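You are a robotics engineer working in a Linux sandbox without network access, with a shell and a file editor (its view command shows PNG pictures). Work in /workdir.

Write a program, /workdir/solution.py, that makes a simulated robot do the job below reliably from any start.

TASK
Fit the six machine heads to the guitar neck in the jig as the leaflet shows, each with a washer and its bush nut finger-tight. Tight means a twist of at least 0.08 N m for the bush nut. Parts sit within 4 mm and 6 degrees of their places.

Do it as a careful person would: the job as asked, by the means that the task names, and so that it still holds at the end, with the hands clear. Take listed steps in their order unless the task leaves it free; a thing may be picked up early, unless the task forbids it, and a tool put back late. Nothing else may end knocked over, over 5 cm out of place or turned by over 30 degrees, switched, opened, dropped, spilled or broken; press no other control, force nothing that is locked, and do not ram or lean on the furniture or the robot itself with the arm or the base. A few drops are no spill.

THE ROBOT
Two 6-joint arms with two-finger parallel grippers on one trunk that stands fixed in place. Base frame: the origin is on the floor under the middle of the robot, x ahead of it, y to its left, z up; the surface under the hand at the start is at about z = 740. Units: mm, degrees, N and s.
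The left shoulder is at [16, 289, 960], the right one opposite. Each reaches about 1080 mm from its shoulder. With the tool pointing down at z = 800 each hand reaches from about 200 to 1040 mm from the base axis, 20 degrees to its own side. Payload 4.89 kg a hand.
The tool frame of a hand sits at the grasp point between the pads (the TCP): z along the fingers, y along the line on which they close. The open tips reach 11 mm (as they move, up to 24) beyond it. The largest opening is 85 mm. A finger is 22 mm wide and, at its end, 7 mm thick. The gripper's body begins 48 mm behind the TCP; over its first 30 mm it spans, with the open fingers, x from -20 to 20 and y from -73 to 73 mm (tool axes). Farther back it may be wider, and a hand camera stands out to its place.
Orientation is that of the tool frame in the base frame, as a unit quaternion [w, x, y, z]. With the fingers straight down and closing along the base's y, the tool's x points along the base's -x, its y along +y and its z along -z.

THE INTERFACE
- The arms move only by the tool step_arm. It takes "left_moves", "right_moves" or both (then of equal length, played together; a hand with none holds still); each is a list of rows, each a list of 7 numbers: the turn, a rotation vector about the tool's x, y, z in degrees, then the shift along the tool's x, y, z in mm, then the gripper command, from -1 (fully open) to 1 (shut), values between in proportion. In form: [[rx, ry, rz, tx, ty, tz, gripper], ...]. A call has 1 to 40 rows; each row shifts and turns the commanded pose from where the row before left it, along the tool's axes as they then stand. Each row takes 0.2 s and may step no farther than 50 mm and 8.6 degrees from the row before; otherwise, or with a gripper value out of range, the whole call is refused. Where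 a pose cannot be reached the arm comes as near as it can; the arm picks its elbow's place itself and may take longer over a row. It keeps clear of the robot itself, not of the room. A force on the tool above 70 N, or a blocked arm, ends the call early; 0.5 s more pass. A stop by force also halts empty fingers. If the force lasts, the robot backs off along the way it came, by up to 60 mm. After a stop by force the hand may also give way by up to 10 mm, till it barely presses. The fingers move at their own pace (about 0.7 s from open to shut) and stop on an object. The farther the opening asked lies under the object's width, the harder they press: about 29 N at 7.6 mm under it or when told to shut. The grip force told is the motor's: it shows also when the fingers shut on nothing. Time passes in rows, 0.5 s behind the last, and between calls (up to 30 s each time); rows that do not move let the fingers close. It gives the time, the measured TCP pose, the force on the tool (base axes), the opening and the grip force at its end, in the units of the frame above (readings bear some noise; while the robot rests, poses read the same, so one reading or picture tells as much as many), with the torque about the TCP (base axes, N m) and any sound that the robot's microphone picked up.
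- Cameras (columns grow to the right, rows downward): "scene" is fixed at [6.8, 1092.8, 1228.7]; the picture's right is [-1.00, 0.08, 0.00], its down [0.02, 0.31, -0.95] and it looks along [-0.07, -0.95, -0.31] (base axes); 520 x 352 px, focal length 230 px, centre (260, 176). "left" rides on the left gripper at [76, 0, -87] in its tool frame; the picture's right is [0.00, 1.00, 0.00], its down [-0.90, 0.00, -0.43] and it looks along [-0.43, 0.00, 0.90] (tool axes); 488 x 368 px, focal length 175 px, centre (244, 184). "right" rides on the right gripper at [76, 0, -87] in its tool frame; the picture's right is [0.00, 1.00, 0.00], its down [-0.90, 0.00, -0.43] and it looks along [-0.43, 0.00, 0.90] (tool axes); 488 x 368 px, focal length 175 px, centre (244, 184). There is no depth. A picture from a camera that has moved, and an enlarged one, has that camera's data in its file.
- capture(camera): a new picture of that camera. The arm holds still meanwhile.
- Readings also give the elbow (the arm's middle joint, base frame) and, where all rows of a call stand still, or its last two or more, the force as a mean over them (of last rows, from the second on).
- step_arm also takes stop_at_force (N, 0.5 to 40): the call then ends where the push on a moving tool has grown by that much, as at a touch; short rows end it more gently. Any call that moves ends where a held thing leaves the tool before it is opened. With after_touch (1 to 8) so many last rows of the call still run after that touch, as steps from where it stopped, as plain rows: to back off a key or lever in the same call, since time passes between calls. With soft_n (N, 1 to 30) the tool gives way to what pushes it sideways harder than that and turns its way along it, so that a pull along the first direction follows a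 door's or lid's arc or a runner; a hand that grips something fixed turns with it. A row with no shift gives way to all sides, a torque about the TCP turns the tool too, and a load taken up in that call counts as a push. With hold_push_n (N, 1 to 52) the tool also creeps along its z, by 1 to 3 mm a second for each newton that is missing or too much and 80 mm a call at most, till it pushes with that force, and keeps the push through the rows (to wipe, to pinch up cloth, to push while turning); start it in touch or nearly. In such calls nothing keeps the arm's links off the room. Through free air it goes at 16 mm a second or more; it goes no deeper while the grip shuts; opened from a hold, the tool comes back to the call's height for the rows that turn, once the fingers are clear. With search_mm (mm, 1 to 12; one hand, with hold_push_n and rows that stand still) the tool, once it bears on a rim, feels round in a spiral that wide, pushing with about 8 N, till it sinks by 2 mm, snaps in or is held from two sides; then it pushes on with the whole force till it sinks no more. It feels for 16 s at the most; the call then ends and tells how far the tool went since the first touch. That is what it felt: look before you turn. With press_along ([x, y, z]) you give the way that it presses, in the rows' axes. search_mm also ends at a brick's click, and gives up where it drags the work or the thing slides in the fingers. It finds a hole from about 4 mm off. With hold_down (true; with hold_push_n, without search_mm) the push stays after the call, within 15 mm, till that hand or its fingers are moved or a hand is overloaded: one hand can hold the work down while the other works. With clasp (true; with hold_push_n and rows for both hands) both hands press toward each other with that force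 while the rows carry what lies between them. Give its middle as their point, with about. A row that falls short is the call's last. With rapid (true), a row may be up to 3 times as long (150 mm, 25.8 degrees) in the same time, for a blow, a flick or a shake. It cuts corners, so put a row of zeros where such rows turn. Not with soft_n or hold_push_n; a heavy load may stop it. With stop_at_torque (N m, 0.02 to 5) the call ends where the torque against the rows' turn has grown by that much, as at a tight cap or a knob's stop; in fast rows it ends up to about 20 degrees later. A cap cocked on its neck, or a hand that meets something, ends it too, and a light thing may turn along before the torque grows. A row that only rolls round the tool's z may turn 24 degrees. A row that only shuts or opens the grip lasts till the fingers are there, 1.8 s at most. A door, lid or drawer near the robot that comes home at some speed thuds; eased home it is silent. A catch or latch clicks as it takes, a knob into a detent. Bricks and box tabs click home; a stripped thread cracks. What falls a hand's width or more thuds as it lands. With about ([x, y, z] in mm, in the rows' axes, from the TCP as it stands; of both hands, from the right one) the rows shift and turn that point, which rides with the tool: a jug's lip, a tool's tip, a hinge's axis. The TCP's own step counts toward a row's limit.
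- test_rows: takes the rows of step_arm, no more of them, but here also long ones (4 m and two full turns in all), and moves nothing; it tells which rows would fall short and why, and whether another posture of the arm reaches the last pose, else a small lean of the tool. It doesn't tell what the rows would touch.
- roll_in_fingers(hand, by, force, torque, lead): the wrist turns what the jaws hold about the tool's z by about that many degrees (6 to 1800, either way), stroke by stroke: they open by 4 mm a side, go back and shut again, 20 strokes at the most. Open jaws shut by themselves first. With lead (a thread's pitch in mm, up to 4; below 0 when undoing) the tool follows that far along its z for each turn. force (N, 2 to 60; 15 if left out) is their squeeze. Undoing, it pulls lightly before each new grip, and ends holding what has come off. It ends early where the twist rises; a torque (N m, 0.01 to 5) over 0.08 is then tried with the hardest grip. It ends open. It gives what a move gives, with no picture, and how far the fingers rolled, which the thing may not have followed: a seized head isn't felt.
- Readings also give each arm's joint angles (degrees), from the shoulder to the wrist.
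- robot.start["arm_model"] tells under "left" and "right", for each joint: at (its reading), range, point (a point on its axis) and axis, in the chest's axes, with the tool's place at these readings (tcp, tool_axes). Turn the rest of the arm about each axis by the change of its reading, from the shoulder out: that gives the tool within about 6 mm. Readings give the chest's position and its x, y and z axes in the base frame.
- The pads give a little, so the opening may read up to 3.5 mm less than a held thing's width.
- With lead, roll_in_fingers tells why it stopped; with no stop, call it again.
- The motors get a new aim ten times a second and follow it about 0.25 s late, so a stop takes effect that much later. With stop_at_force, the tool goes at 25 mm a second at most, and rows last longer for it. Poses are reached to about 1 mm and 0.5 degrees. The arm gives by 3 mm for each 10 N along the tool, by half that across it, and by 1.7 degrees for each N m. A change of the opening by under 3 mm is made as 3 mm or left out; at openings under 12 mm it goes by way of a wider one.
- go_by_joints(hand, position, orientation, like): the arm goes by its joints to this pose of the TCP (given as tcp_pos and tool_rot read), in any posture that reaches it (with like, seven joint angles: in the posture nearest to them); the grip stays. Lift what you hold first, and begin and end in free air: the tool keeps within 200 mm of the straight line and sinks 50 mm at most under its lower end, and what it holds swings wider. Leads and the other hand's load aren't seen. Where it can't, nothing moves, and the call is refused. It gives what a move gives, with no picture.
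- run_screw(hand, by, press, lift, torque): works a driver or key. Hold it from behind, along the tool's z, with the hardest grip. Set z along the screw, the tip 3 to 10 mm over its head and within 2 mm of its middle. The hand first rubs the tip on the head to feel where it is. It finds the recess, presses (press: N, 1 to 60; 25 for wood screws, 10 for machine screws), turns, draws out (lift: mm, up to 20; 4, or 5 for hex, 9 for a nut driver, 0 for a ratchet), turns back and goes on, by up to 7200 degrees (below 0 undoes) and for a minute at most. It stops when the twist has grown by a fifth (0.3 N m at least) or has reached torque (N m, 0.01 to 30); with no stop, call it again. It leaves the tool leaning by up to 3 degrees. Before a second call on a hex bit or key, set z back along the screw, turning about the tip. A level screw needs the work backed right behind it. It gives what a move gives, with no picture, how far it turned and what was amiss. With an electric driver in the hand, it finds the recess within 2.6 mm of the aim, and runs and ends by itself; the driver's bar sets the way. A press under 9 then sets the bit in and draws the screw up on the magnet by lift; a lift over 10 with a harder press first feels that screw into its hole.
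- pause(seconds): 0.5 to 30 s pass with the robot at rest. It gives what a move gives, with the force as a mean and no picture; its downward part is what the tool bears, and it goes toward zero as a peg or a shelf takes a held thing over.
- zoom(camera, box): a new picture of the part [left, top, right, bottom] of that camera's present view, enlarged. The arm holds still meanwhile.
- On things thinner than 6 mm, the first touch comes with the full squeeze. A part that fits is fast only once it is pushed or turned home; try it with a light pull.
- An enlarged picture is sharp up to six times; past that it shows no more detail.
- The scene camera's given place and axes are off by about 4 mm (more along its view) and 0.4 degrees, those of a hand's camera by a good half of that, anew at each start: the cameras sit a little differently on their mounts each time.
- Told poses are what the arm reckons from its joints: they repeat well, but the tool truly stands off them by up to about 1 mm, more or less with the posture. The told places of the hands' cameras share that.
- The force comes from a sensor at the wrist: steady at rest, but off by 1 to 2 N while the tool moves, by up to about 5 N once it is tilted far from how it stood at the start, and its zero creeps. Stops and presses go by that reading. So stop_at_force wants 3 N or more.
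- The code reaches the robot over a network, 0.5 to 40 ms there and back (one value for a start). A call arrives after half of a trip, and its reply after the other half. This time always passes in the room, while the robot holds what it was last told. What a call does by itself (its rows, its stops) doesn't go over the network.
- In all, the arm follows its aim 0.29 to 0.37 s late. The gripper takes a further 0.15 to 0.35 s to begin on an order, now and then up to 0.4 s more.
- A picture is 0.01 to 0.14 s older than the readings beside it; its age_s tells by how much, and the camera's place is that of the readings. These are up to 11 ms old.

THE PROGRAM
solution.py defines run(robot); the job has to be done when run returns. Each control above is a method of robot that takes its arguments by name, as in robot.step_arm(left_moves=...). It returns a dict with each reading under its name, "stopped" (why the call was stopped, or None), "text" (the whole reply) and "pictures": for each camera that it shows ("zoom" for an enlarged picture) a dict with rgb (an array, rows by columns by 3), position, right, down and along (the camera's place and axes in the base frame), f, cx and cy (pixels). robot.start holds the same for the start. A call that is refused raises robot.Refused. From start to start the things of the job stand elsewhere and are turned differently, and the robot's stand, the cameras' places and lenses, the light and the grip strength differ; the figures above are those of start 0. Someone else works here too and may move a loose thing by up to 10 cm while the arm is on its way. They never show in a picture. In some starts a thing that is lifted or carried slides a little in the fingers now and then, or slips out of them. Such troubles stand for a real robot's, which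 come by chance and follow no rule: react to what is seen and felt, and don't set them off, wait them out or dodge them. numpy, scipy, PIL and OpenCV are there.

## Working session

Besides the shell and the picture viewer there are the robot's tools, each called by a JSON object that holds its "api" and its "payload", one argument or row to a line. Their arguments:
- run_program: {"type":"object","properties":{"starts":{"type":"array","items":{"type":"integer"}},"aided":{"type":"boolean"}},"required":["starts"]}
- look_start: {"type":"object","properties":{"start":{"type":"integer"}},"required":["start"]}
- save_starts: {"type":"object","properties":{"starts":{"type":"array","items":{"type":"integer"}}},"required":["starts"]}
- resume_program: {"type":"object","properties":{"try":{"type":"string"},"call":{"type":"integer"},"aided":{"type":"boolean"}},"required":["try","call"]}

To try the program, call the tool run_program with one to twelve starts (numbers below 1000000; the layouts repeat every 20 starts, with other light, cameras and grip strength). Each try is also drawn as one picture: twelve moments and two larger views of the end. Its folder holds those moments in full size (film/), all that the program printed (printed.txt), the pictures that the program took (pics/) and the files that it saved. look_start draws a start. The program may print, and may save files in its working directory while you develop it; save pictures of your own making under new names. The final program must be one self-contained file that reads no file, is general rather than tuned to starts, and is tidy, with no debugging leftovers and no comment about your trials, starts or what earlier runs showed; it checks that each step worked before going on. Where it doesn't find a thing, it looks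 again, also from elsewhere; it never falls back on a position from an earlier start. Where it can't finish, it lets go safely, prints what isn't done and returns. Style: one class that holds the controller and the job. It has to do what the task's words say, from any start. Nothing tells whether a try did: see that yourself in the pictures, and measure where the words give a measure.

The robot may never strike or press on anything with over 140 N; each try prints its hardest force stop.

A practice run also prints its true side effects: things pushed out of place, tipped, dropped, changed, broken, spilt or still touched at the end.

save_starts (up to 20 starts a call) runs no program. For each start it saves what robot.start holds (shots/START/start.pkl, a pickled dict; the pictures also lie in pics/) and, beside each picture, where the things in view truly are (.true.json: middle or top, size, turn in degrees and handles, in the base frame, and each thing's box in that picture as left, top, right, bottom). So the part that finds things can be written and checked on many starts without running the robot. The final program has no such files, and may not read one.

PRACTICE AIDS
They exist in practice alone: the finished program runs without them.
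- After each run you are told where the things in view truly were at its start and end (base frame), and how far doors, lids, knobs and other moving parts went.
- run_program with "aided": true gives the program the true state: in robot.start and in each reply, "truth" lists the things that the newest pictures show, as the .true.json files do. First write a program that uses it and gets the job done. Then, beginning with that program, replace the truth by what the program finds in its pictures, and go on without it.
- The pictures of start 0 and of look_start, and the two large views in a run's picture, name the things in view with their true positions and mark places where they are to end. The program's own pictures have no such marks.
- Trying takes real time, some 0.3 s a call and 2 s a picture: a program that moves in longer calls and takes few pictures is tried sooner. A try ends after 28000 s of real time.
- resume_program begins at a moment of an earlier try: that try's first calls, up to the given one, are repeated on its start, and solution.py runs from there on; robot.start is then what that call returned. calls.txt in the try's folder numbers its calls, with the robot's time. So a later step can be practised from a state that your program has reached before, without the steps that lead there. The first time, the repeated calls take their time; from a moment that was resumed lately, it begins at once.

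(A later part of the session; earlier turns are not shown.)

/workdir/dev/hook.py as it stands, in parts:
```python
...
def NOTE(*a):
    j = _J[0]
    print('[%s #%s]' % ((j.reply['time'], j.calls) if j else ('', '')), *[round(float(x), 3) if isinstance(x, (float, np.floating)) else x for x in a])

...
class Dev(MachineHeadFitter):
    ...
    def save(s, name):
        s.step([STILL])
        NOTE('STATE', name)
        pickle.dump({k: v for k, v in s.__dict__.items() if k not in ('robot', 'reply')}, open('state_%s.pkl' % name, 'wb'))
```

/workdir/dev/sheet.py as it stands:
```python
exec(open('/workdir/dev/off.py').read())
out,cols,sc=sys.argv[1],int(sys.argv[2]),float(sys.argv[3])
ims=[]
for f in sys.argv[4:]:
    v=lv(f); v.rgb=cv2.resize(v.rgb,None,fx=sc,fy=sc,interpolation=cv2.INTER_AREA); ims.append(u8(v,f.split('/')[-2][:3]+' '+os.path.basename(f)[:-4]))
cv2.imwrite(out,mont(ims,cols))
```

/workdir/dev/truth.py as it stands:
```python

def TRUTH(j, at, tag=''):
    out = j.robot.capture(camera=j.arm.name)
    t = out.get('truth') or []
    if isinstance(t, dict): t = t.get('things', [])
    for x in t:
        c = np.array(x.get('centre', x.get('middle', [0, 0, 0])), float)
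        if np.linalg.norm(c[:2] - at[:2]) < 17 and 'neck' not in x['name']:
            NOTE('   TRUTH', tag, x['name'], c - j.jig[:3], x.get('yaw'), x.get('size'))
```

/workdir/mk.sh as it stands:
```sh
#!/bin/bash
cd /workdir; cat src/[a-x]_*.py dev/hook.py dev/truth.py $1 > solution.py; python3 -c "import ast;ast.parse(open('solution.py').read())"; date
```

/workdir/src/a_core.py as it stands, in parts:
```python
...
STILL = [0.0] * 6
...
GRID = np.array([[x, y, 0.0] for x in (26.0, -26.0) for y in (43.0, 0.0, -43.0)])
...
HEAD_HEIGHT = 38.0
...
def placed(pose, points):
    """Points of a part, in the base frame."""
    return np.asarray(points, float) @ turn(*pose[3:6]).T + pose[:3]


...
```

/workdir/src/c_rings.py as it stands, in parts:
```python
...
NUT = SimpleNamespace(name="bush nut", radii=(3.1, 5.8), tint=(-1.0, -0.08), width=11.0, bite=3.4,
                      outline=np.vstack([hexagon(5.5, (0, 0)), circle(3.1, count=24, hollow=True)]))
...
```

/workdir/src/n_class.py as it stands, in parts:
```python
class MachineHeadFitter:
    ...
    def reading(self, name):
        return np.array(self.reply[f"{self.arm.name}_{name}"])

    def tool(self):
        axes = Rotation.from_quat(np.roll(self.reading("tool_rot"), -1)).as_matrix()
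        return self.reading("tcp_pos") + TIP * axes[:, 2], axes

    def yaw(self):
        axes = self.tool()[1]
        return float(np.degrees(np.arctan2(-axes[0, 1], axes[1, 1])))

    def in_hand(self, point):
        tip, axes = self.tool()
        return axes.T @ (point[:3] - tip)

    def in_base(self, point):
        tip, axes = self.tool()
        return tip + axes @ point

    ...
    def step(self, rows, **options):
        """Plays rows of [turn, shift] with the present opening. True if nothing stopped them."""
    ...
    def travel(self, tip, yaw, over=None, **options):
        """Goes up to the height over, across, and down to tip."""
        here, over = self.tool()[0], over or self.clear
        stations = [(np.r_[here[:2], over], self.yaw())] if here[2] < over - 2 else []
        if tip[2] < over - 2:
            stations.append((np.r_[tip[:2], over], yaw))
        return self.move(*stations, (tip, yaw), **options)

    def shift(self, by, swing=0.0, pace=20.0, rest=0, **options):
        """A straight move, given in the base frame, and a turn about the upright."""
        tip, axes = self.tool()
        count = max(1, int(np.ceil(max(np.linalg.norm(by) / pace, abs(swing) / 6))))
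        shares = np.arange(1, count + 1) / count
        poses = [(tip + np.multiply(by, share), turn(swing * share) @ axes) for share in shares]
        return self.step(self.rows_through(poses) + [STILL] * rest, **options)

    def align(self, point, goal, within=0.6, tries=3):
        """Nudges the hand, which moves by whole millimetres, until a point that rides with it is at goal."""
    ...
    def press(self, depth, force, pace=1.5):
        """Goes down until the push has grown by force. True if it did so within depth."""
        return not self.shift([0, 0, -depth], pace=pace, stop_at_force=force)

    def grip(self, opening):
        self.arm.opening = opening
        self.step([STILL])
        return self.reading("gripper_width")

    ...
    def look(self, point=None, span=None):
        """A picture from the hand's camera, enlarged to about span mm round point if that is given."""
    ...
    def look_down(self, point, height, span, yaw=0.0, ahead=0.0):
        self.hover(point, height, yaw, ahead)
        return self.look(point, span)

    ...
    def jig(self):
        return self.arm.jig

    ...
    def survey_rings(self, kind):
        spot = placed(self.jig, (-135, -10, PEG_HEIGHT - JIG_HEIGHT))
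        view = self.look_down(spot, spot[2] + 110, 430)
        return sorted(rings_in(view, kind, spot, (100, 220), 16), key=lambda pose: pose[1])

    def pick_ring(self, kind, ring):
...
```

```bash
cd /workdir && grep -v '^left_\|^right_\|^chest\|^time\|washer \[3\|washer \[4' runs/014_start0/printed.txt | cut -c1-200 | head -150; python3 dev/sheet.py tmp/s.png 6 0.6 $(ls runs/014_start0/v*_{over_post,put_washer,run}.pkl | sort)
```

```text
[231.6 #138] ring [391.54 -81.   757.4   -1.53  -0.    -0.  ] 1.0
[233.5 #139] align [-0.16  0.15  0.4 ]
[234.9 #140] gripped 14.7 [ 0.06  0.16 -4.7 ] [0.4 0.5 0.4] 15.6
[239.6 #143] held [ 2.21 -5.12 -4.68] [ -2.11  -5.3    0.   363.18  -0.    -0.  ] 0.396 post [-1.1 -0.2  0. ] 0.502 14.7
[240.9 #144] align [-0.1  -0.17 -0.31]
[241.9 #145] align [ 0.83  0.27 -1.72]
[242.7 #146] align [-0.27  0.73  1.69]
   STOP step_arm stopped in row 1 (left hand): the held thing left the tool; the commanded pose is now the measured one
[243.2 #147] align [-0.16  0.69  1.9 ]
[245.0 #150] level [-0.17  0.03 -1.11] 0.24 post [-0.5   1.75  0.  ]
[246.8 #151] down [ 0.36 -0.75 -6.61] [28.45 47.42 26.7 ] [ 0.3 -1.  -0.5]
[246.8 #153]    TRUTH held machine head [39.05 42.22 18.9 ] -90.0 [27.0, 47.0, 38.0]
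[246.8 #153]    TRUTH held washer [24.05 47.22 30.9 ] 167.0 [15.0, 15.0, 1.0]
[250.2 #156] washer at [ 0.28 -0.32  0.   35.53  0.    0.  ] 0.344 post [-0.05  0.4   0.  ]
[250.2 #157]    TRUTH let go machine head [39.05 42.22 18.9 ] -90.0 [27.0, 47.0, 38.0]
[250.2 #157]    TRUTH let go washer [25.05 46.22 30.9 ] -148.0 [15.0, 15.0, 1.0]
[253.5 #159] ring [391.77 -38.87 757.4   -0.82  -0.    -0.  ] 1.0
[255.0 #160] align [0.23 0.33 0.2 ]
[256.4 #161] gripped 14.7 [-0.23  0.33 -4.6 ] [0.2 0.2 0.5] 16.1
[260.8 #164] held [-0.54  0.06 -4.6 ] [ 0.31 -0.27 -0.   16.35  0.   -0.  ] 0.448 post [-0.8  0.4  0. ] 0.495 14.7
[262.1 #165] align [-0.04  0.25 -0.3 ]
[263.1 #166] align [ 0.96 -0.15  0.1 ]
[263.9 #167] align [-0.04 -0.25 -0.  ]
[264.9 #169] level [-0.    0.11 -0.9 ] 0.531 post [-1.1  0.7  0. ]
[267.1 #170] down [ 0.44 -0.15 -8.6 ] [25.9  -0.18 24.8 ] [-0.1  0.8  0.5]
[267.1 #172]    TRUTH held washer [26.05 -0.78 28.9 ] -90.0 [15.0, 15.0, 1.0]
[267.1 #172]    TRUTH held machine head [39.05 -0.78 18.9 ] -90.0 [27.0, 47.0, 38.0]
[270.4 #175] washer at [-0.08  0.73 -0.   23.03  0.    0.  ] 0.979 post [0.1  0.55 0.  ]
[270.4 #176]    TRUTH let go washer [26.05  0.22 25.9 ] -90.0 [15.0, 15.0, 1.0]
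[270.4 #176]    TRUTH let go machine head [39.05 -0.78 18.9 ] -90.0 [27.0, 47.0, 38.0]
[273.4 #178] ring [391.4    2.96 757.4   -7.56  -0.     0.  ] 1.0
[274.9 #179] align [-0.3   0.11 -0.3 ]
[276.4 #180] gripped 14.7 [ 0.08  0.06 -4.  ] [0.3 0.7 0.1] 16.9
[280.6 #183] held [-0.06  0.06 -4.  ] [  0.14  -0.    -0.   -24.32  -0.     0.  ] 0.333 post [-1.1   0.55  0.  ] 0.506 14.7
[281.9 #184] align [ 0.73  0.35 -0.2 ]
[282.7 #185] align [-0.47  0.45 -0.2 ]
[283.7 #186] align [ 0.83 -0.14 -0.1 ]
[284.5 #187] align [-0.17 -0.    0.1 ]
[285.5 #189] level [ 0.43 -0.05 -1.1 ] 0.625 post [-1.7   0.55  0.  ]
[288.0 #190] down [ 1.17 -0.26 -9.3 ] [ 27.2  -43.28  24.7 ] [0.6 0.9 0.6]
[288.0 #192]    TRUTH held machine head [ 39.05 -43.78  18.9 ] -90.0 [27.0, 47.0, 38.0]
[288.0 #192]    TRUTH held washer [ 28.05 -42.78  27.9 ] -90.0 [15.0, 15.0, 1.0]
[291.3 #195] washer at [ 1.88  0.28 -0.   20.8   0.    0.  ] 0.917 post [0.4 0.4 0. ]
[291.3 #196]    TRUTH let go machine head [ 39.05 -43.78  18.9 ] -90.0 [27.0, 47.0, 38.0]
[291.3 #196]    TRUTH let go washer [ 28.05 -42.78  25.9 ] -90.0 [15.0, 15.0, 1.0]
[294.4 #198] ring [391.32  45.   757.4   -6.18  -0.     0.  ] 1.0
[295.9 #199] align [-0.03  0.05  0.7 ]
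[296.7 #200] align [ 0.37 -0.15 -0.1 ]
[298.1 #201] gripped 14.7 [-0.18 -0.12 -3.1 ] [0.4 0.7 0.3] 17.1
[302.1 #204] held [-0.62  0.07 -3.1 ] [  0.44   0.18  -0.   -21.47  -0.     0.  ] 0.333 post [-0.65  0.4   0.  ] 0.55 14.7
[303.4 #205] align [ 1.07  0.02 -0.1 ]
[304.2 #206] align [-0.33 -0.08 -0.6 ]
[305.2 #207] align [ 0.62 -0.38 -0.4 ]
[306.1 #208] align [-0.38 -0.28 -0.3 ]
[307.1 #210] level [ 0.84  0.24 -0.7 ] 0.688 post [-0.5  0.4  0. ]
[309.6 #211] down [  0.68   0.18 -10.1 ] [-26.    43.07  24.8 ] [0.3 0.3 1.1]
[309.6 #213]    TRUTH held machine head [-39.95  44.22  18.9 ] 90.0 [27.0, 47.0, 38.0]
[309.6 #213]    TRUTH held washer [-24.95  43.22  27.9 ] -90.0 [15.0, 15.0, 1.0]
[312.9 #216] washer at [ 1.39  0.68 -0.   15.87  0.    0.  ] 1.0 post [0.4 0.4 0. ]
[312.9 #217]    TRUTH let go machine head [-39.95  44.22  18.9 ] 90.0 [27.0, 47.0, 38.0]
[312.9 #217]    TRUTH let go washer [-24.95  43.22  25.9 ] -90.0 [15.0, 15.0, 1.0]
[315.8 #219] ring [391.45  87.08 757.4   -4.63  -0.     0.  ] 1.0
[317.7 #220] align [-0.7  -0.17 -0.2 ]
[318.5 #221] align [ 0.1  -0.17 -0.2 ]
[319.9 #222] gripped 14.7 [ 0.   -0.17 -4.1 ] [0.3 0.4 0.1] 14.8
[323.9 #225] held [-0.02 -0.09 -4.1 ] [ 0.03  0.08  0.    9.19 -0.    0.  ] 0.5 post [-0.8  0.7  0. ] 0.542 14.7
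[325.2 #226] align [0.1  0.09 0.5 ]
[326.2 #227] align [1.14 0.49 0.4 ]
[327.1 #228] align [0.24 0.49 0.6 ]
[328.1 #230] level [-0.41  0.49 -1.6 ] 0.656 post [-1.4  0.4  0. ]
[330.3 #231] down [-0.14  0.51 -9.  ] [-26.15   0.57  24.9 ] [0.9 0.4 0.9]
[330.3 #233]    TRUTH held machine head [-39.95   1.22  18.9 ] 90.0 [27.0, 47.0, 38.0]
[330.3 #233]    TRUTH held washer [-25.95   0.22  27.9 ] -90.0 [15.0, 15.0, 1.0]
[333.6 #236] washer at [ 0.6   0.25 -0.   21.65  0.    0.  ] 1.0 post [0.4  0.55 0.  ]
[333.6 #237]    TRUTH let go machine head [-39.95   1.22  18.9 ] 90.0 [27.0, 47.0, 38.0]
[333.6 #237]    TRUTH let go washer [-25.95   0.22  25.9 ] -90.0 [15.0, 15.0, 1.0]
[336.5 #239] ring [391.39 128.95 757.4   -3.27  -0.     0.  ] 1.0
[338.4 #240] align [0.44 0.2  0.3 ]
[340.0 #241] gripped 14.7 [-0.43  0.21 -4.6 ] [ 0.8  0.3 -0.1] 14.7
[344.3 #244] held [ 0.15 -2.19 -4.6 ] [  -0.58   -2.4    -0.   -665.86   -0.     -0.  ] 0.49 post [-1.1  0.4  0. ] 0.545 14.7
[345.7 #245] align [-0.14 -0.53 -0.4 ]
[346.8 #246] align [ 0.26 -0.83 -0.4 ]
[347.6 #247] align [ 0.36  0.07 -0.2 ]
[348.6 #249] level [-1.03  0.54 -0.7 ] 0.323 post [-0.65  0.7   0.  ]
[350.9 #250] down [-1.26 -0.17 -8.6 ] [-27.05 -41.02  24.8 ] [0.  0.6 0.3]
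[350.9 #252]    TRUTH held washer [-25.95 -40.78  29.9 ] -89.0 [15.0, 15.0, 1.0]
[350.9 #252]    TRUTH held machine head [-39.95 -41.78  18.9 ] 90.0 [27.0, 47.0, 38.0]
[354.6 #255] washer at [ 0.19  1.44 -0.   13.27  0.   -0.  ] 0.99 post [0.25 0.25 0.  ]
[354.6 #256]    TRUTH let go washer [-25.95 -41.78  25.9 ] -89.0 [15.0, 15.0, 1.0]
[354.6 #256]    TRUTH let go machine head [-39.95 -41.78  18.9 ] 90.0 [27.0, 47.0, 38.0]
[355.5 #257] STATE washers
[357.7 #259] bush nut [426.23 -39.16 757.4 ] 0.937 -0.143
[357.7 #259] bush nut [426.23  86.61 757.4 ] 0.937 -0.219
[357.7 #259] bush nut [426.23   3.16 757.4 ] 0.922 -0.092
[357.7 #259] bush nut [426.23  45.47 757.4 ] 0.916 -0.168
[357.7 #259] bush nut [426.23 -81.48 757.4 ] 0.908 -0.184
[357.7 #259] bush nut [426.23 128.93 757.4 ] 0.895 -0.102
[360.2 #261] bush nut [425.43 -81.08 757.4 ] 0.906 -0.481
[360.2 #261] ring [425.45 -80.99 757.4    0.15  -0.    -0.  ] 1.0
[361.7 #262] align [0.4  0.01 0.7 ]
[363.1 #263] gripped 10.8 [-0.35 -0.11 -4.2 ] [0.3 0.7 0.2] 20.3
[367.6 #266] held [-0.57  0.06 -4.2 ] [ 0.23  0.17 -0.   -0.06 -0.    0.  ] 0.681 post [-1.25  0.4   0.  ] 0.451 10.8
[368.6 #267] align [-0.78  0.28 -0.4 ]
[369.4 #268] align [ 0.22 -0.02 -0.5 ]
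[371.2 #269] down [24.57 42.96 46.7 ] [ 0.5 -0.5  1.7]
[371.2 #270]    TRUTH down machine head [39.05 42.22 18.9 ] -90.0 [27.0, 47.0, 38.0]
[371.2 #270]    TRUTH down washer [25.05 46.22 29.9 ] 15.0 [15.0, 15.0, 1.0]
[371.2 #270]    TRUTH down bush nut [25.05 43.22 41.9 ] -90.0 [11.0, 13.0, 10.0]
[372.6 #271] pushed [24.31 42.96 46.5 ] [0.6 0.  4.4]
[372.6 #272]    TRUTH pushed machine head [39.05 42.22 18.9 ] -90.0 [27.0, 47.0, 38.0]
[372.6 #272]    TRUTH pushed washer [25.05 46.22 29.9 ] 159.0 [15.0, 15.0, 1.0]
[372.6 #272]    TRUTH pushed bush nut [25.05 43.22 41.9 ] -90.0 [11.0, 13.0, 10.0]
[373.5 #274] STATE nut_on
   STOP roll_in_fingers the grip shut on nothing
   TEXT roll_in_fingers fingers rolled: 170.0 | strokes: 2
fingers rolled: 170.0
strokes: 2
stopped: the grip shut on nothing
[394.1 #275] rolled [26.77 44.83 43.1 ] 9.642
[394.1 #276]    TRUTH rolled machine head [39.05 39.22 19.9 ] -90.0 [27.0, 47.0, 38.0]
[394.1 #276]    TRUTH rolled washer [24.05 44.22 33.9 ] 3.0 [15.0, 15.0, 1.0]
[394.1 #276]    TRUTH rolled bush nut [26.05 39.22 33.9 ] 99.0 [11.0, 13.0, 10.0]
   STOP roll_in_fingers the grip shut on nothing
   TEXT roll_in_fingers fingers rolled: 10.0 | strokes: 1
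fingers rolled: 10.0
strokes: 1
stopped: the grip shut on nothing
[408.3 #278] rolled [26.89 44.61 41.6 ] -3.669
[408.3 #279]    TRUTH rolled machine head [39.05 42.22 18.9 ] -90.0 [27.0, 47.0, 38.0]
[408.3 #279]    TRUTH rolled bush nut [26.05 43.22 29.9 ] 98.0 [11.0, 13.0, 10.0]
   STOP roll_in_fingers the jaws are shut, and hold nothing
   TEXT roll_in_fingers fingers rolled: 0.0 | strokes: 0
fingers rolled: 0.0
strokes: 0
stopped: the jaws are shut, and hold nothing
[410.5 #281] rolled [26.89 44.61 41.6 ] -3.669
[410.5 #282]    TRUTH rolled machine head [39.05 42.22 18.9 ] -90.0 [27.0, 47.0, 38.0]
[410.5 #282]    TRUTH rolled bush nut [26.05 43.22 29.9 ] 98.0 [11.0, 13.0, 10.0]
```

View /workdir/tmp/s.png

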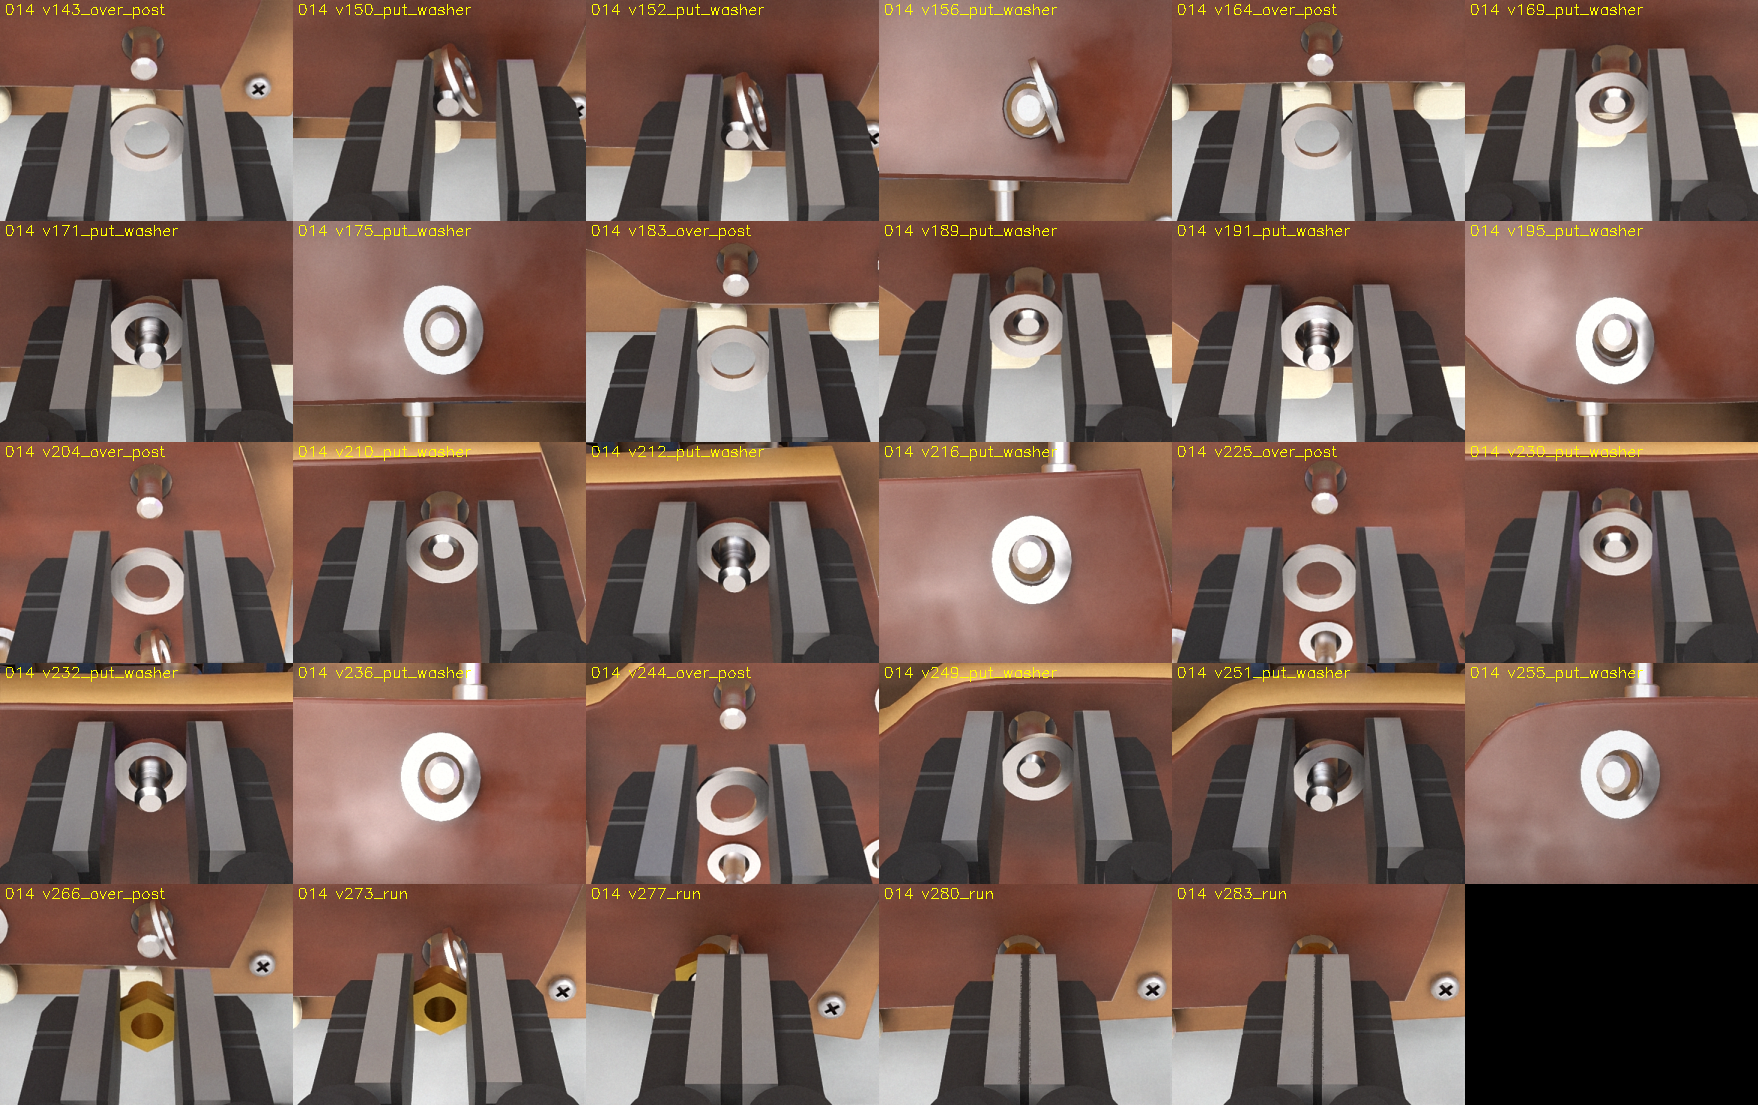

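```bash
cd /workdir && cat > dev/m5.py <<'E'
def run(robot):
    j = Dev(robot, '/workdir/runs/014_start0/state_washers.pkl')
    N = j.survey_rings(NUT)
    for index, ring in zip([1, 2, 3, 4, 5], N):
        ring = j.pick_ring(NUT, ring)
        point = j.in_hand(ring) * [1, 0, 1]
        top = placed(j.jig, GRID[index] + [0.3, 0.45, HEAD_HEIGHT])
        j.shift([0, 0, 12], pace=4)
        j.travel(top + [0, 0, 12 + point[2]], 0, j.clear + 8, rest=0)
        j.align(point, top + [0, 0, 12])
        j.press(26, 4)
        NOTE("down", index, j.in_base(point) - j.jig[:3], j.reading("ft_force"))
        j.step([STILL] * 4, hold_push_n=5)
        NOTE("pushed", j.in_base(point) - j.jig[:3], j.reading("ft_force"))
        TRUTH(j, top, 'pushed')
        j.look(j.tool()[0], 50)
        j.save('nut_on%d' % index)
        if index in (1, 2):
            for _ in range(3):
                j.reply = j.robot.roll_in_fingers(hand=j.arm.name, by=1800, force=15, torque=0.15, lead=0.75)
                NOTE("rolled", j.in_base(point) - j.jig[:3], j.yaw(), j.reply['stopped'], j.reading('gripper_width'))
                TRUTH(j, top, 'rolled')
                j.look(j.tool()[0], 50)
                if j.reply['stopped']: break
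        j.grip(20.0)
        j.shift([0, 0, 20], rest=2)
        j.look(top - [0, 0, 8], 50)
        TRUTH(j, top, 'left')
E
./mk.sh dev/m5.py
```

```text
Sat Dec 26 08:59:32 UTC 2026
```

{"api": "resume_program", "payload": {
  "try": "014_start0",
  "call": 257,
  "aided": true
}}

```text
start 0: the program ran to its end; ended at 479 s after 89 calls; force stops 0; side effects: none; picture: runs/015_start0/film.png
truly, at the start (base frame, mm): guitar neck middle [692.0, -105.0, 779.0], turned -92.0 degrees; machine head middle [386.0, -199.0, 759.0], turned 177.0 degrees; washer middle [392.0, 129.0, 757.0], turned -90.0 degrees; machine head middle [440.0, -165.0, 759.0], turned 153.0 degrees; washer middle [392.0, 87.0, 757.0], turned -90.0 degrees; machine head middle [397.0, -285.0, 759.0], turned -164.0 degrees; washer middle [392.0, 45.0, 757.0], turned -90.0 degrees; machine head middle [409.0, -471.0, 759.0], turned -40.0 degrees; washer middle [392.0, 3.0, 757.0], turned -90.0 degrees; machine head middle [415.0, -347.0, 759.0], turned 95.0 degrees; washer middle [392.0, -39.0, 757.0], turned -90.0 degrees; machine head middle [434.0, -399.0, 759.0], turned 82.0 degrees; washer middle [392.0, -81.0, 757.0], turned -90.0 degrees; bush nut middle [426.0, 129.0, 753.0], turned -90.0 degrees; bush nut middle [426.0, 87.0, 753.0], turned -90.0 degrees; bush nut middle [426.0, 45.0, 753.0], turned -90.0 degrees
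truly, at the end (base frame, mm): guitar neck middle [547.0, -179.0, 777.0], turned -90.0 degrees; machine head middle [508.0, 101.0, 771.0], turned 90.0 degrees; washer middle [521.0, 15.0, 778.0], turned -88.0 degrees; machine head middle [508.0, 59.0, 771.0], turned 90.0 degrees; washer middle [522.0, 58.0, 778.0], turned -90.0 degrees; machine head middle [586.0, 98.0, 771.0], turned -90.0 degrees; washer middle [522.0, 100.0, 778.0], turned -90.0 degrees; machine head middle [586.0, 12.0, 771.0], turned -90.0 degrees; washer middle [574.0, 14.0, 778.0], turned -93.0 degrees; machine head middle [508.0, 15.0, 771.0], turned 90.0 degrees; washer middle [573.0, 57.0, 778.0], turned -90.0 degrees; machine head middle [587.0, 55.0, 771.0], turned -91.0 degrees; washer middle [572.0, 103.0, 783.0], turned -161.0 degrees; bush nut middle [426.0, 129.0, 753.0], turned -90.0 degrees; bush nut middle [522.0, 14.0, 783.0], turned -90.0 degrees; bush nut middle [521.0, 57.0, 782.0], turned -90.0 degrees
truly, parts that move: white parts box right back ear turns from 90 (shut) to 0 (open) degrees: 0 at the start, 0 to 0 on the way, 0 at the end; white parts box right side turns from 90 (shut) to 0 (open) degrees: -0 at the start, -0 to -0 on the way, -0 at the end; white parts box right lid wing turns from 90 (shut) to 0 (open) degrees: 0 at the start, 0 to 0 on the way, 0 at the end; white parts box lid flap turns from 90 (shut) to 0 (open) degrees: 0 at the start, 0 to 0 on the way, 0 at the end
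61 -0.  ]
[437.3 #306] align [-0.08  0.29 -0.  ]
[440.3 #307] down 3 [-26.18  43.27  34.9 ] [0.3 0.4 0.8]
[441.7 #308] pushed [-26.08  43.27  34.8 ] [-0.5  0.7  5.6]
[441.7 #309]    TRUTH pushed machine head [-38.95  44.22  18.9 ] 90.0 [27.0, 47.0, 38.0]
[441.7 #309]    TRUTH pushed washer [-24.95  43.22  25.9 ] -90.0 [15.0, 15.0, 1.0]
[441.7 #309]    TRUTH pushed bush nut [-25.95  43.22  29.9 ] -90.0 [11.0, 13.0, 10.0]
[442.6 #311] STATE nut_on3
[445.4 #315]    TRUTH left machine head [-38.95  44.22  18.9 ] 90.0 [27.0, 47.0, 38.0]
[445.4 #315]    TRUTH left washer [-24.95  43.22  25.9 ] -90.0 [15.0, 15.0, 1.0]
[447.9 #317] bush nut [425.47  45.07 757.4 ] 0.894 -0.482
[447.9 #317] ring [425.63  45.19 757.4    0.17  -0.     0.  ] 1.0
[449.4 #318] align [ 0.33  0.04 -0.7 ]
[450.6 #319] gripped 10.8 [-0.23  0.05 -2.8 ] [0.3 0.1 0.3] 21.7
[454.1 #321] align [-0.08 -0.05  0.1 ]
[457.1 #322] down 4 [-25.72   0.32  34.8 ] [0.4 0.2 0.7]
[458.6 #323] pushed [-25.72   0.22  34.8 ] [-0.5  0.9  5.7]
[458.6 #324]    TRUTH pushed machine head [-38.95   2.22  18.9 ] 90.0 [27.0, 47.0, 38.0]
[458.6 #324]    TRUTH pushed washer [-24.95   1.22  25.9 ] -90.0 [15.0, 15.0, 1.0]
[458.6 #324]    TRUTH pushed bush nut [-25.95   0.22  29.9 ] -90.0 [11.0, 13.0, 10.0]
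[459.4 #326] STATE nut_on4
[462.1 #330]    TRUTH left machine head [-38.95   2.22  18.9 ] 90.0 [27.0, 47.0, 38.0]
[462.1 #330]    TRUTH left washer [-24.95   1.22  25.9 ] -90.0 [15.0, 15.0, 1.0]
[462.1 #330]    TRUTH left bush nut [-25.95   0.22  29.9 ] -90.0 [11.0, 13.0, 10.0]
[464.4 #332] bush nut [425.47  87.1  757.4 ] 0.902 -0.479
[464.4 #332] ring [425.45  87.09 757.4    0.1   -0.    -0.  ] 1.0
[465.9 #333] align [-0.1   0.39  0.4 ]
[467.1 #334] gripped 10.8 [ 0.09  0.39 -3.8 ] [ 0.9 -0.1  0.4] 21.5
[470.7 #336] align [-0.42 -0.67 -0.1 ]
[471.5 #337] align [-0.12  0.53 -0.2 ]
[474.6 #338] down 5 [-25.82 -42.82  35.  ] [0.5 0.  1.4]
[476.0 #339] pushed [-25.82 -42.82  34.9 ] [0.1 0.6 3.7]
[476.0 #340]    TRUTH pushed washer [-25.95 -41.78  24.9 ] -88.0 [15.0, 15.0, 1.0]
[476.0 #340]    TRUTH pushed machine head [-38.95 -41.78  18.9 ] 90.0 [27.0, 47.0, 38.0]
[476.0 #340]    TRUTH pushed bush nut [-24.95 -42.78  30.9 ] -90.0 [11.0, 13.0, 10.0]
[476.9 #342] STATE nut_on5
[479.4 #346]    TRUTH left washer [-25.95 -41.78  25.9 ] -88.0 [15.0, 15.0, 1.0]
[479.4 #346]    TRUTH left machine head [-38.95 -41.78  18.9 ] 90.0 [27.0, 47.0, 38.0]
[479.4 #346]    TRUTH left bush nut [-24.95 -42.78  30.9 ] -90.0 [11.0, 13.0, 10.0]
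```

```bash
cd /workdir && grep -v 'align\|bush nut \[4\|ring \[' runs/015_start0/printed.txt | cut -c1-200 | head -40; python3 dev/sheet.py tmp/s.png 5 0.7 $(ls runs/015_start0/v*_run.pkl | sort)
```

```text
[365.2 #265] gripped 10.8 [-0.42  0.2  -3.8 ] [0.3 0.5 0.4] 19.8
[371.5 #269] down 1 [26.61 -0.18 47.5 ] [0.5 0.1 1.4]
[372.9 #270] pushed [26.85 -0.28 47.3 ] [0.2 0.4 4.7]
[372.9 #271]    TRUTH pushed washer [26.05  0.22 25.9 ] -90.0 [15.0, 15.0, 1.0]
[372.9 #271]    TRUTH pushed machine head [39.05 -0.78 18.9 ] -90.0 [27.0, 47.0, 38.0]
[372.9 #271]    TRUTH pushed bush nut [27.05 -0.78 42.9 ] -90.0 [11.0, 13.0, 10.0]
[373.8 #273] STATE nut_on1
   STOP roll_in_fingers the grip shut on nothing
   TEXT roll_in_fingers fingers rolled: 170.0 | strokes: 2
[394.4 #274] rolled [28.18 -0.57 41.3 ] 9.516 the grip shut on nothing 0.0
[394.4 #275]    TRUTH rolled washer [27.05 -0.78 25.9 ] -90.0 [15.0, 15.0, 1.0]
[394.4 #275]    TRUTH rolled machine head [40.05 -1.78 18.9 ] -90.0 [27.0, 47.0, 38.0]
[394.4 #275]    TRUTH rolled bush nut [26.05 -0.78 29.9 ] 101.0 [11.0, 13.0, 10.0]
[397.1 #280]    TRUTH left washer [27.05 -0.78 25.9 ] -90.0 [15.0, 15.0, 1.0]
[397.1 #280]    TRUTH left machine head [40.05 -1.78 18.9 ] -90.0 [27.0, 47.0, 38.0]
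[397.1 #280]    TRUTH left bush nut [26.05 -0.78 29.9 ] 101.0 [11.0, 13.0, 10.0]
[402.5 #284] gripped 10.8 [-0.25 -0.18 -3.5 ] [0.5 0.1 0.2] 18.2
[410.1 #288] down 2 [ 26.01 -42.43  35.1 ] [0.4 0.7 0.8]
[411.5 #289] pushed [ 26.11 -42.43  35.1 ] [-0.2  1.5  5.2]
[411.5 #290]    TRUTH pushed machine head [ 39.05 -43.78  18.9 ] -90.0 [27.0, 47.0, 38.0]
[411.5 #290]    TRUTH pushed washer [ 27.05 -43.78  24.9 ] -91.0 [15.0, 15.0, 1.0]
[411.5 #290]    TRUTH pushed bush nut [ 26.05 -42.78  30.9 ] -90.0 [11.0, 13.0, 10.0]
[412.4 #292] STATE nut_on2
   STOP roll_in_fingers the twist at the wrist rose to the torque asked for
   TEXT roll_in_fingers fingers rolled: 33.0 | strokes: 2
[424.9 #293] rolled [ 25.98 -42.33  34.6 ] -35.022 the twist at the wrist rose to the torque asked for 18.5
[424.9 #294]    TRUTH rolled machine head [ 39.05 -44.78  18.9 ] -90.0 [27.0, 47.0, 38.0]
[424.9 #294]    TRUTH rolled washer [ 27.05 -42.78  25.9 ] -93.0 [15.0, 15.0, 1.0]
[424.9 #294]    TRUTH rolled bush nut [ 26.05 -42.78  30.9 ] -126.0 [11.0, 13.0, 10.0]
[427.1 #299]    TRUTH left machine head [ 39.05 -44.78  18.9 ] -90.0 [27.0, 47.0, 38.0]
[427.1 #299]    TRUTH left washer [ 27.05 -42.78  25.9 ] -93.0 [15.0, 15.0, 1.0]
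[427.1 #299]    TRUTH left bush nut [ 26.05 -42.78  30.9 ] -126.0 [11.0, 13.0, 10.0]
[432.9 #303] gripped 10.8 [ 0.13  0.2  -3.7 ] [0.8 0.1 0.2] 22.0
[440.3 #307] down 3 [-26.18  43.27  34.9 ] [0.3 0.4 0.8]
[441.7 #308] pushed [-26.08  43.27  34.8 ] [-0.5  0.7  5.6]
[441.7 #309]    TRUTH pushed machine head [-38.95  44.22  18.9 ] 90.0 [27.0, 47.0, 38.0]
[441.7 #309]    TRUTH pushed washer [-24.95  43.22  25.9 ] -90.0 [15.0, 15.0, 1.0]
[441.7 #309]    TRUTH pushed bush nut [-25.95  43.22  29.9 ] -90.0 [11.0, 13.0, 10.0]
[442.6 #311] STATE nut_on3
[445.4 #315]    TRUTH left machine head [-38.95  44.22  18.9 ] 90.0 [27.0, 47.0, 38.0]
```

View /workdir/tmp/s.png

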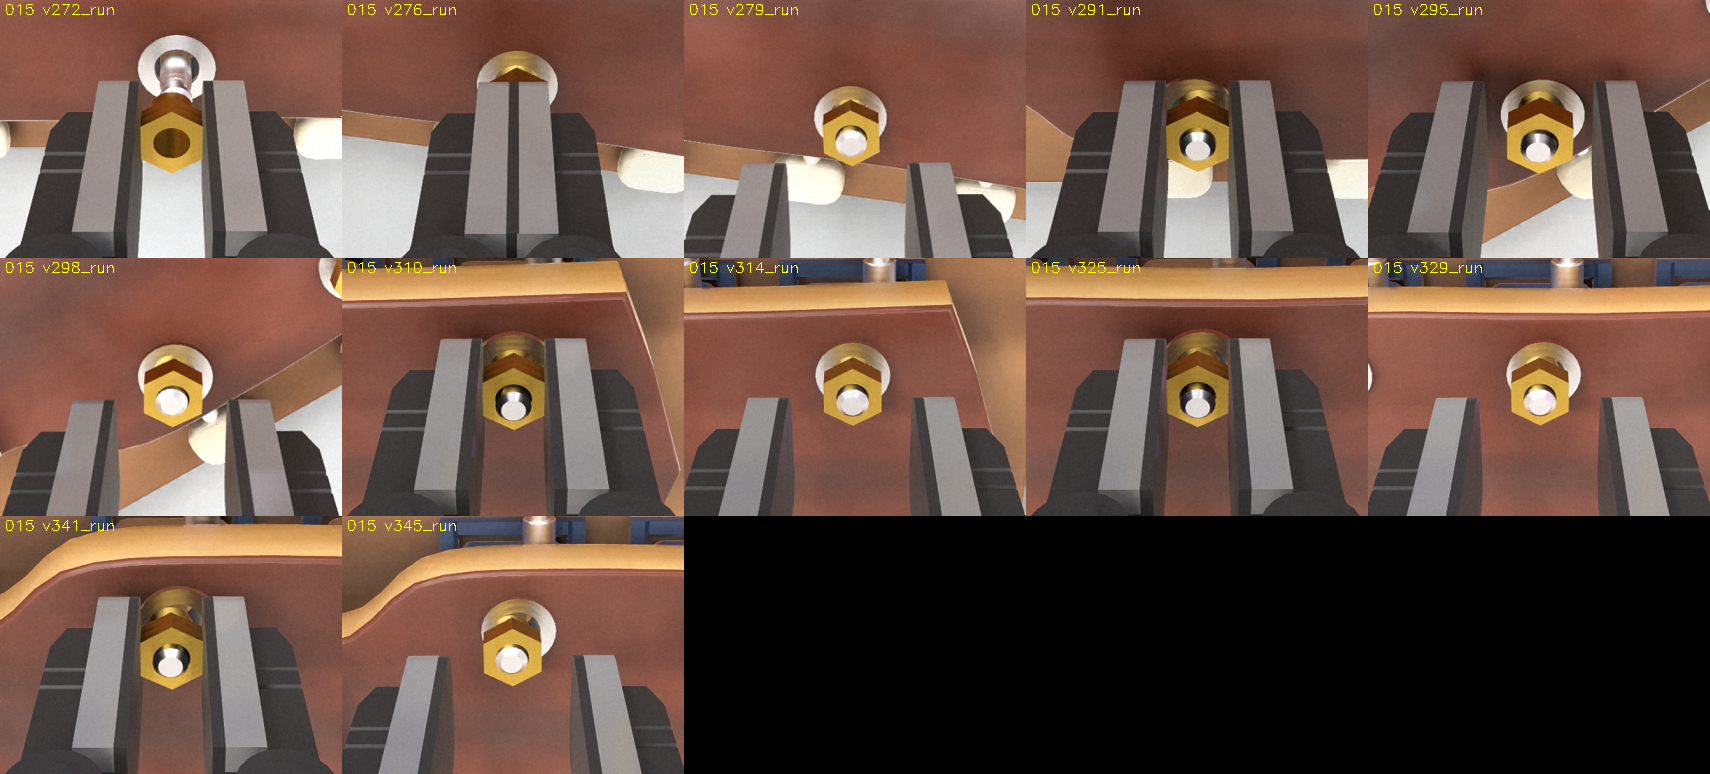

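```bash
cd /workdir && sed -i 's/^FACE = 24.0 .*/FACE = 24.0                 # the seated headstock'"'"'s face, above the jig/' src/c_rings.py && cat > dev/m6.py <<'E'
def run(robot):
    j = Dev(robot, '/workdir/runs/015_start0/state_nut_on3.pkl')
    top = placed(j.jig, GRID[3] + [0.3, 0.45, HEAD_HEIGHT])
    NOTE('tip', j.tool()[0] - j.jig[:3])
    for _ in range(5):
        j.reply = j.robot.roll_in_fingers(hand=j.arm.name, by=1800, force=15, torque=0.15, lead=0.75)
        NOTE("rolled", j.tool()[0] - j.jig[:3], j.yaw(), j.reply['stopped'], j.reading('gripper_width'), j.reading('ft_force'), j.reading('torque'))
        print([k for k in j.reply if not k.startswith(('left', 'right'))])
        TRUTH(j, top, 'rolled')
        j.look(j.tool()[0], 50)
        if j.reply['stopped']: break
    j.grip(20.0)
    j.shift([0, 0, 20], rest=2)
    j.look(top - [0, 0, 8], 50)
    j.look_down(top, j.clear, 50)
    TRUTH(j, top, 'left')
E
./mk.sh dev/m6.py
```

```text
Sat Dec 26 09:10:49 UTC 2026
```

{"api": "resume_program", "payload": {
  "try": "015_start0",
  "call": 311,
  "aided": true
}}

```text
start 0: the program ran to its end; ended at 603 s after 15 calls; force stops 0; side effects: none; picture: runs/016_start0/film.png
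truly, at the start (base frame, mm): guitar neck middle [692.0, -105.0, 779.0], turned -92.0 degrees; machine head middle [386.0, -199.0, 759.0], turned 177.0 degrees; washer middle [392.0, 129.0, 757.0], turned -90.0 degrees; machine head middle [440.0, -165.0, 759.0], turned 153.0 degrees; washer middle [392.0, 87.0, 757.0], turned -90.0 degrees; machine head middle [397.0, -285.0, 759.0], turned -164.0 degrees; washer middle [392.0, 45.0, 757.0], turned -90.0 degrees; machine head middle [409.0, -471.0, 759.0], turned -40.0 degrees; washer middle [392.0, 3.0, 757.0], turned -90.0 degrees; machine head middle [415.0, -347.0, 759.0], turned 95.0 degrees; washer middle [392.0, -39.0, 757.0], turned -90.0 degrees; machine head middle [434.0, -399.0, 759.0], turned 82.0 degrees; washer middle [392.0, -81.0, 757.0], turned -90.0 degrees; bush nut middle [426.0, 129.0, 753.0], turned -90.0 degrees; bush nut middle [426.0, 87.0, 753.0], turned -90.0 degrees; bush nut middle [426.0, 45.0, 753.0], turned -90.0 degrees
truly, at the end (base frame, mm): guitar neck middle [547.0, -179.0, 777.0], turned -90.0 degrees; machine head middle [508.0, 102.0, 771.0], turned 89.0 degrees; washer middle [521.0, 15.0, 778.0], turned -89.0 degrees; machine head middle [507.0, 58.0, 771.0], turned 90.0 degrees; washer middle [521.0, 56.0, 778.0], turned -90.0 degrees; machine head middle [586.0, 98.0, 771.0], turned -90.0 degrees; washer middle [521.0, 100.0, 778.0], turned -90.0 degrees; machine head middle [586.0, 12.0, 771.0], turned -90.0 degrees; washer middle [573.0, 14.0, 778.0], turned -92.0 degrees; machine head middle [507.0, 15.0, 771.0], turned 90.0 degrees; washer middle [573.0, 57.0, 778.0], turned -90.0 degrees; machine head middle [586.0, 55.0, 771.0], turned -90.0 degrees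; washer middle [571.0, 103.0, 783.0], turned -137.0 degrees; bush nut middle [521.0, 100.0, 778.0], turned -132.0 degrees; bush nut middle [572.0, 14.0, 783.0], turned -125.0 degrees; bush nut middle [573.0, 57.0, 782.0], turned 101.0 degrees
truly, parts that move: white parts box lid flap turns from 90 (shut) to 0 (open) degrees: 0 at the start, 0 to 0 on the way, 0 at the end
[442.6 #311] tip [-25.75  43.07  30.7 ]
   TEXT roll_in_fingers fingers rolled: 1070.0 | strokes: 7
[505.1 #312] rolled [-25.83  42.92  29.2 ] -170.015 None 18.5 [0.6 0.5 0.4] [-0.05  0.11  0.01]
['stopped', 'text', 'time', 'chest position', 'chest axes', 'fingers rolled', 'strokes', 'truth', 'pictures']
[505.1 #313]    TRUTH rolled machine head [-38.95  45.22  18.9 ] 88.0 [27.0, 47.0, 38.0]
[505.1 #313]    TRUTH rolled washer [-25.95  43.22  25.9 ] -90.0 [15.0, 15.0, 1.0]
[505.1 #313]    TRUTH rolled bush nut [-25.95  43.22  27.9 ] -80.0 [11.0, 13.0, 10.0]
   TEXT roll_in_fingers fingers rolled: 900.0 | strokes: 6
[565.0 #315] rolled [-25.39  42.81  27.5 ] -169.673 None 18.5 [0.8 0.9 0.9] [-0.11  0.13  0.01]
['stopped', 'text', 'time', 'chest position', 'chest axes', 'fingers rolled', 'strokes', 'truth', 'pictures']
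[565.0 #316]    TRUTH rolled machine head [-38.95  44.22  18.9 ] 89.0 [27.0, 47.0, 38.0]
[565.0 #316]    TRUTH rolled washer [-25.95  42.22  25.9 ] -90.0 [15.0, 15.0, 1.0]
[565.0 #316]    TRUTH rolled bush nut [-25.95  43.22  25.9 ] 101.0 [11.0, 13.0, 10.0]
   STOP roll_in_fingers the twist at the wrist rose to the torque asked for
   TEXT roll_in_fingers fingers rolled: 205.0 | strokes: 4
[598.0 #318] rolled [-25.11  42.75  27.9 ] -41.582 the twist at the wrist rose to the torque asked for 18.5 [ 0.2  0.4 -0.1] [-0.04  0.05  0.01]
['stopped', 'text', 'time', 'chest position', 'chest axes', 'fingers rolled', 'strokes', 'truth', 'pictures']
[598.0 #319]    TRUTH rolled machine head [-38.95  45.22  18.9 ] 89.0 [27.0, 47.0, 38.0]
[598.0 #319]    TRUTH rolled washer [-25.95  43.22  25.9 ] -90.0 [15.0, 15.0, 1.0]
[598.0 #319]    TRUTH rolled bush nut [-25.95  43.22  25.9 ] -132.0 [11.0, 13.0, 10.0]
[602.9 #326]    TRUTH left machine head [-38.95  45.22  18.9 ] 89.0 [27.0, 47.0, 38.0]
[602.9 #326]    TRUTH left washer [-25.95  43.22  25.9 ] -90.0 [15.0, 15.0, 1.0]
[602.9 #326]    TRUTH left bush nut [-25.95  43.22  25.9 ] -132.0 [11.0, 13.0, 10.0]
```

```bash
cd /workdir && python3 dev/sheet.py tmp/s.png 3 1 $(ls runs/016_start0/v*_run.pkl | sort)
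```

```text
(no output)
```

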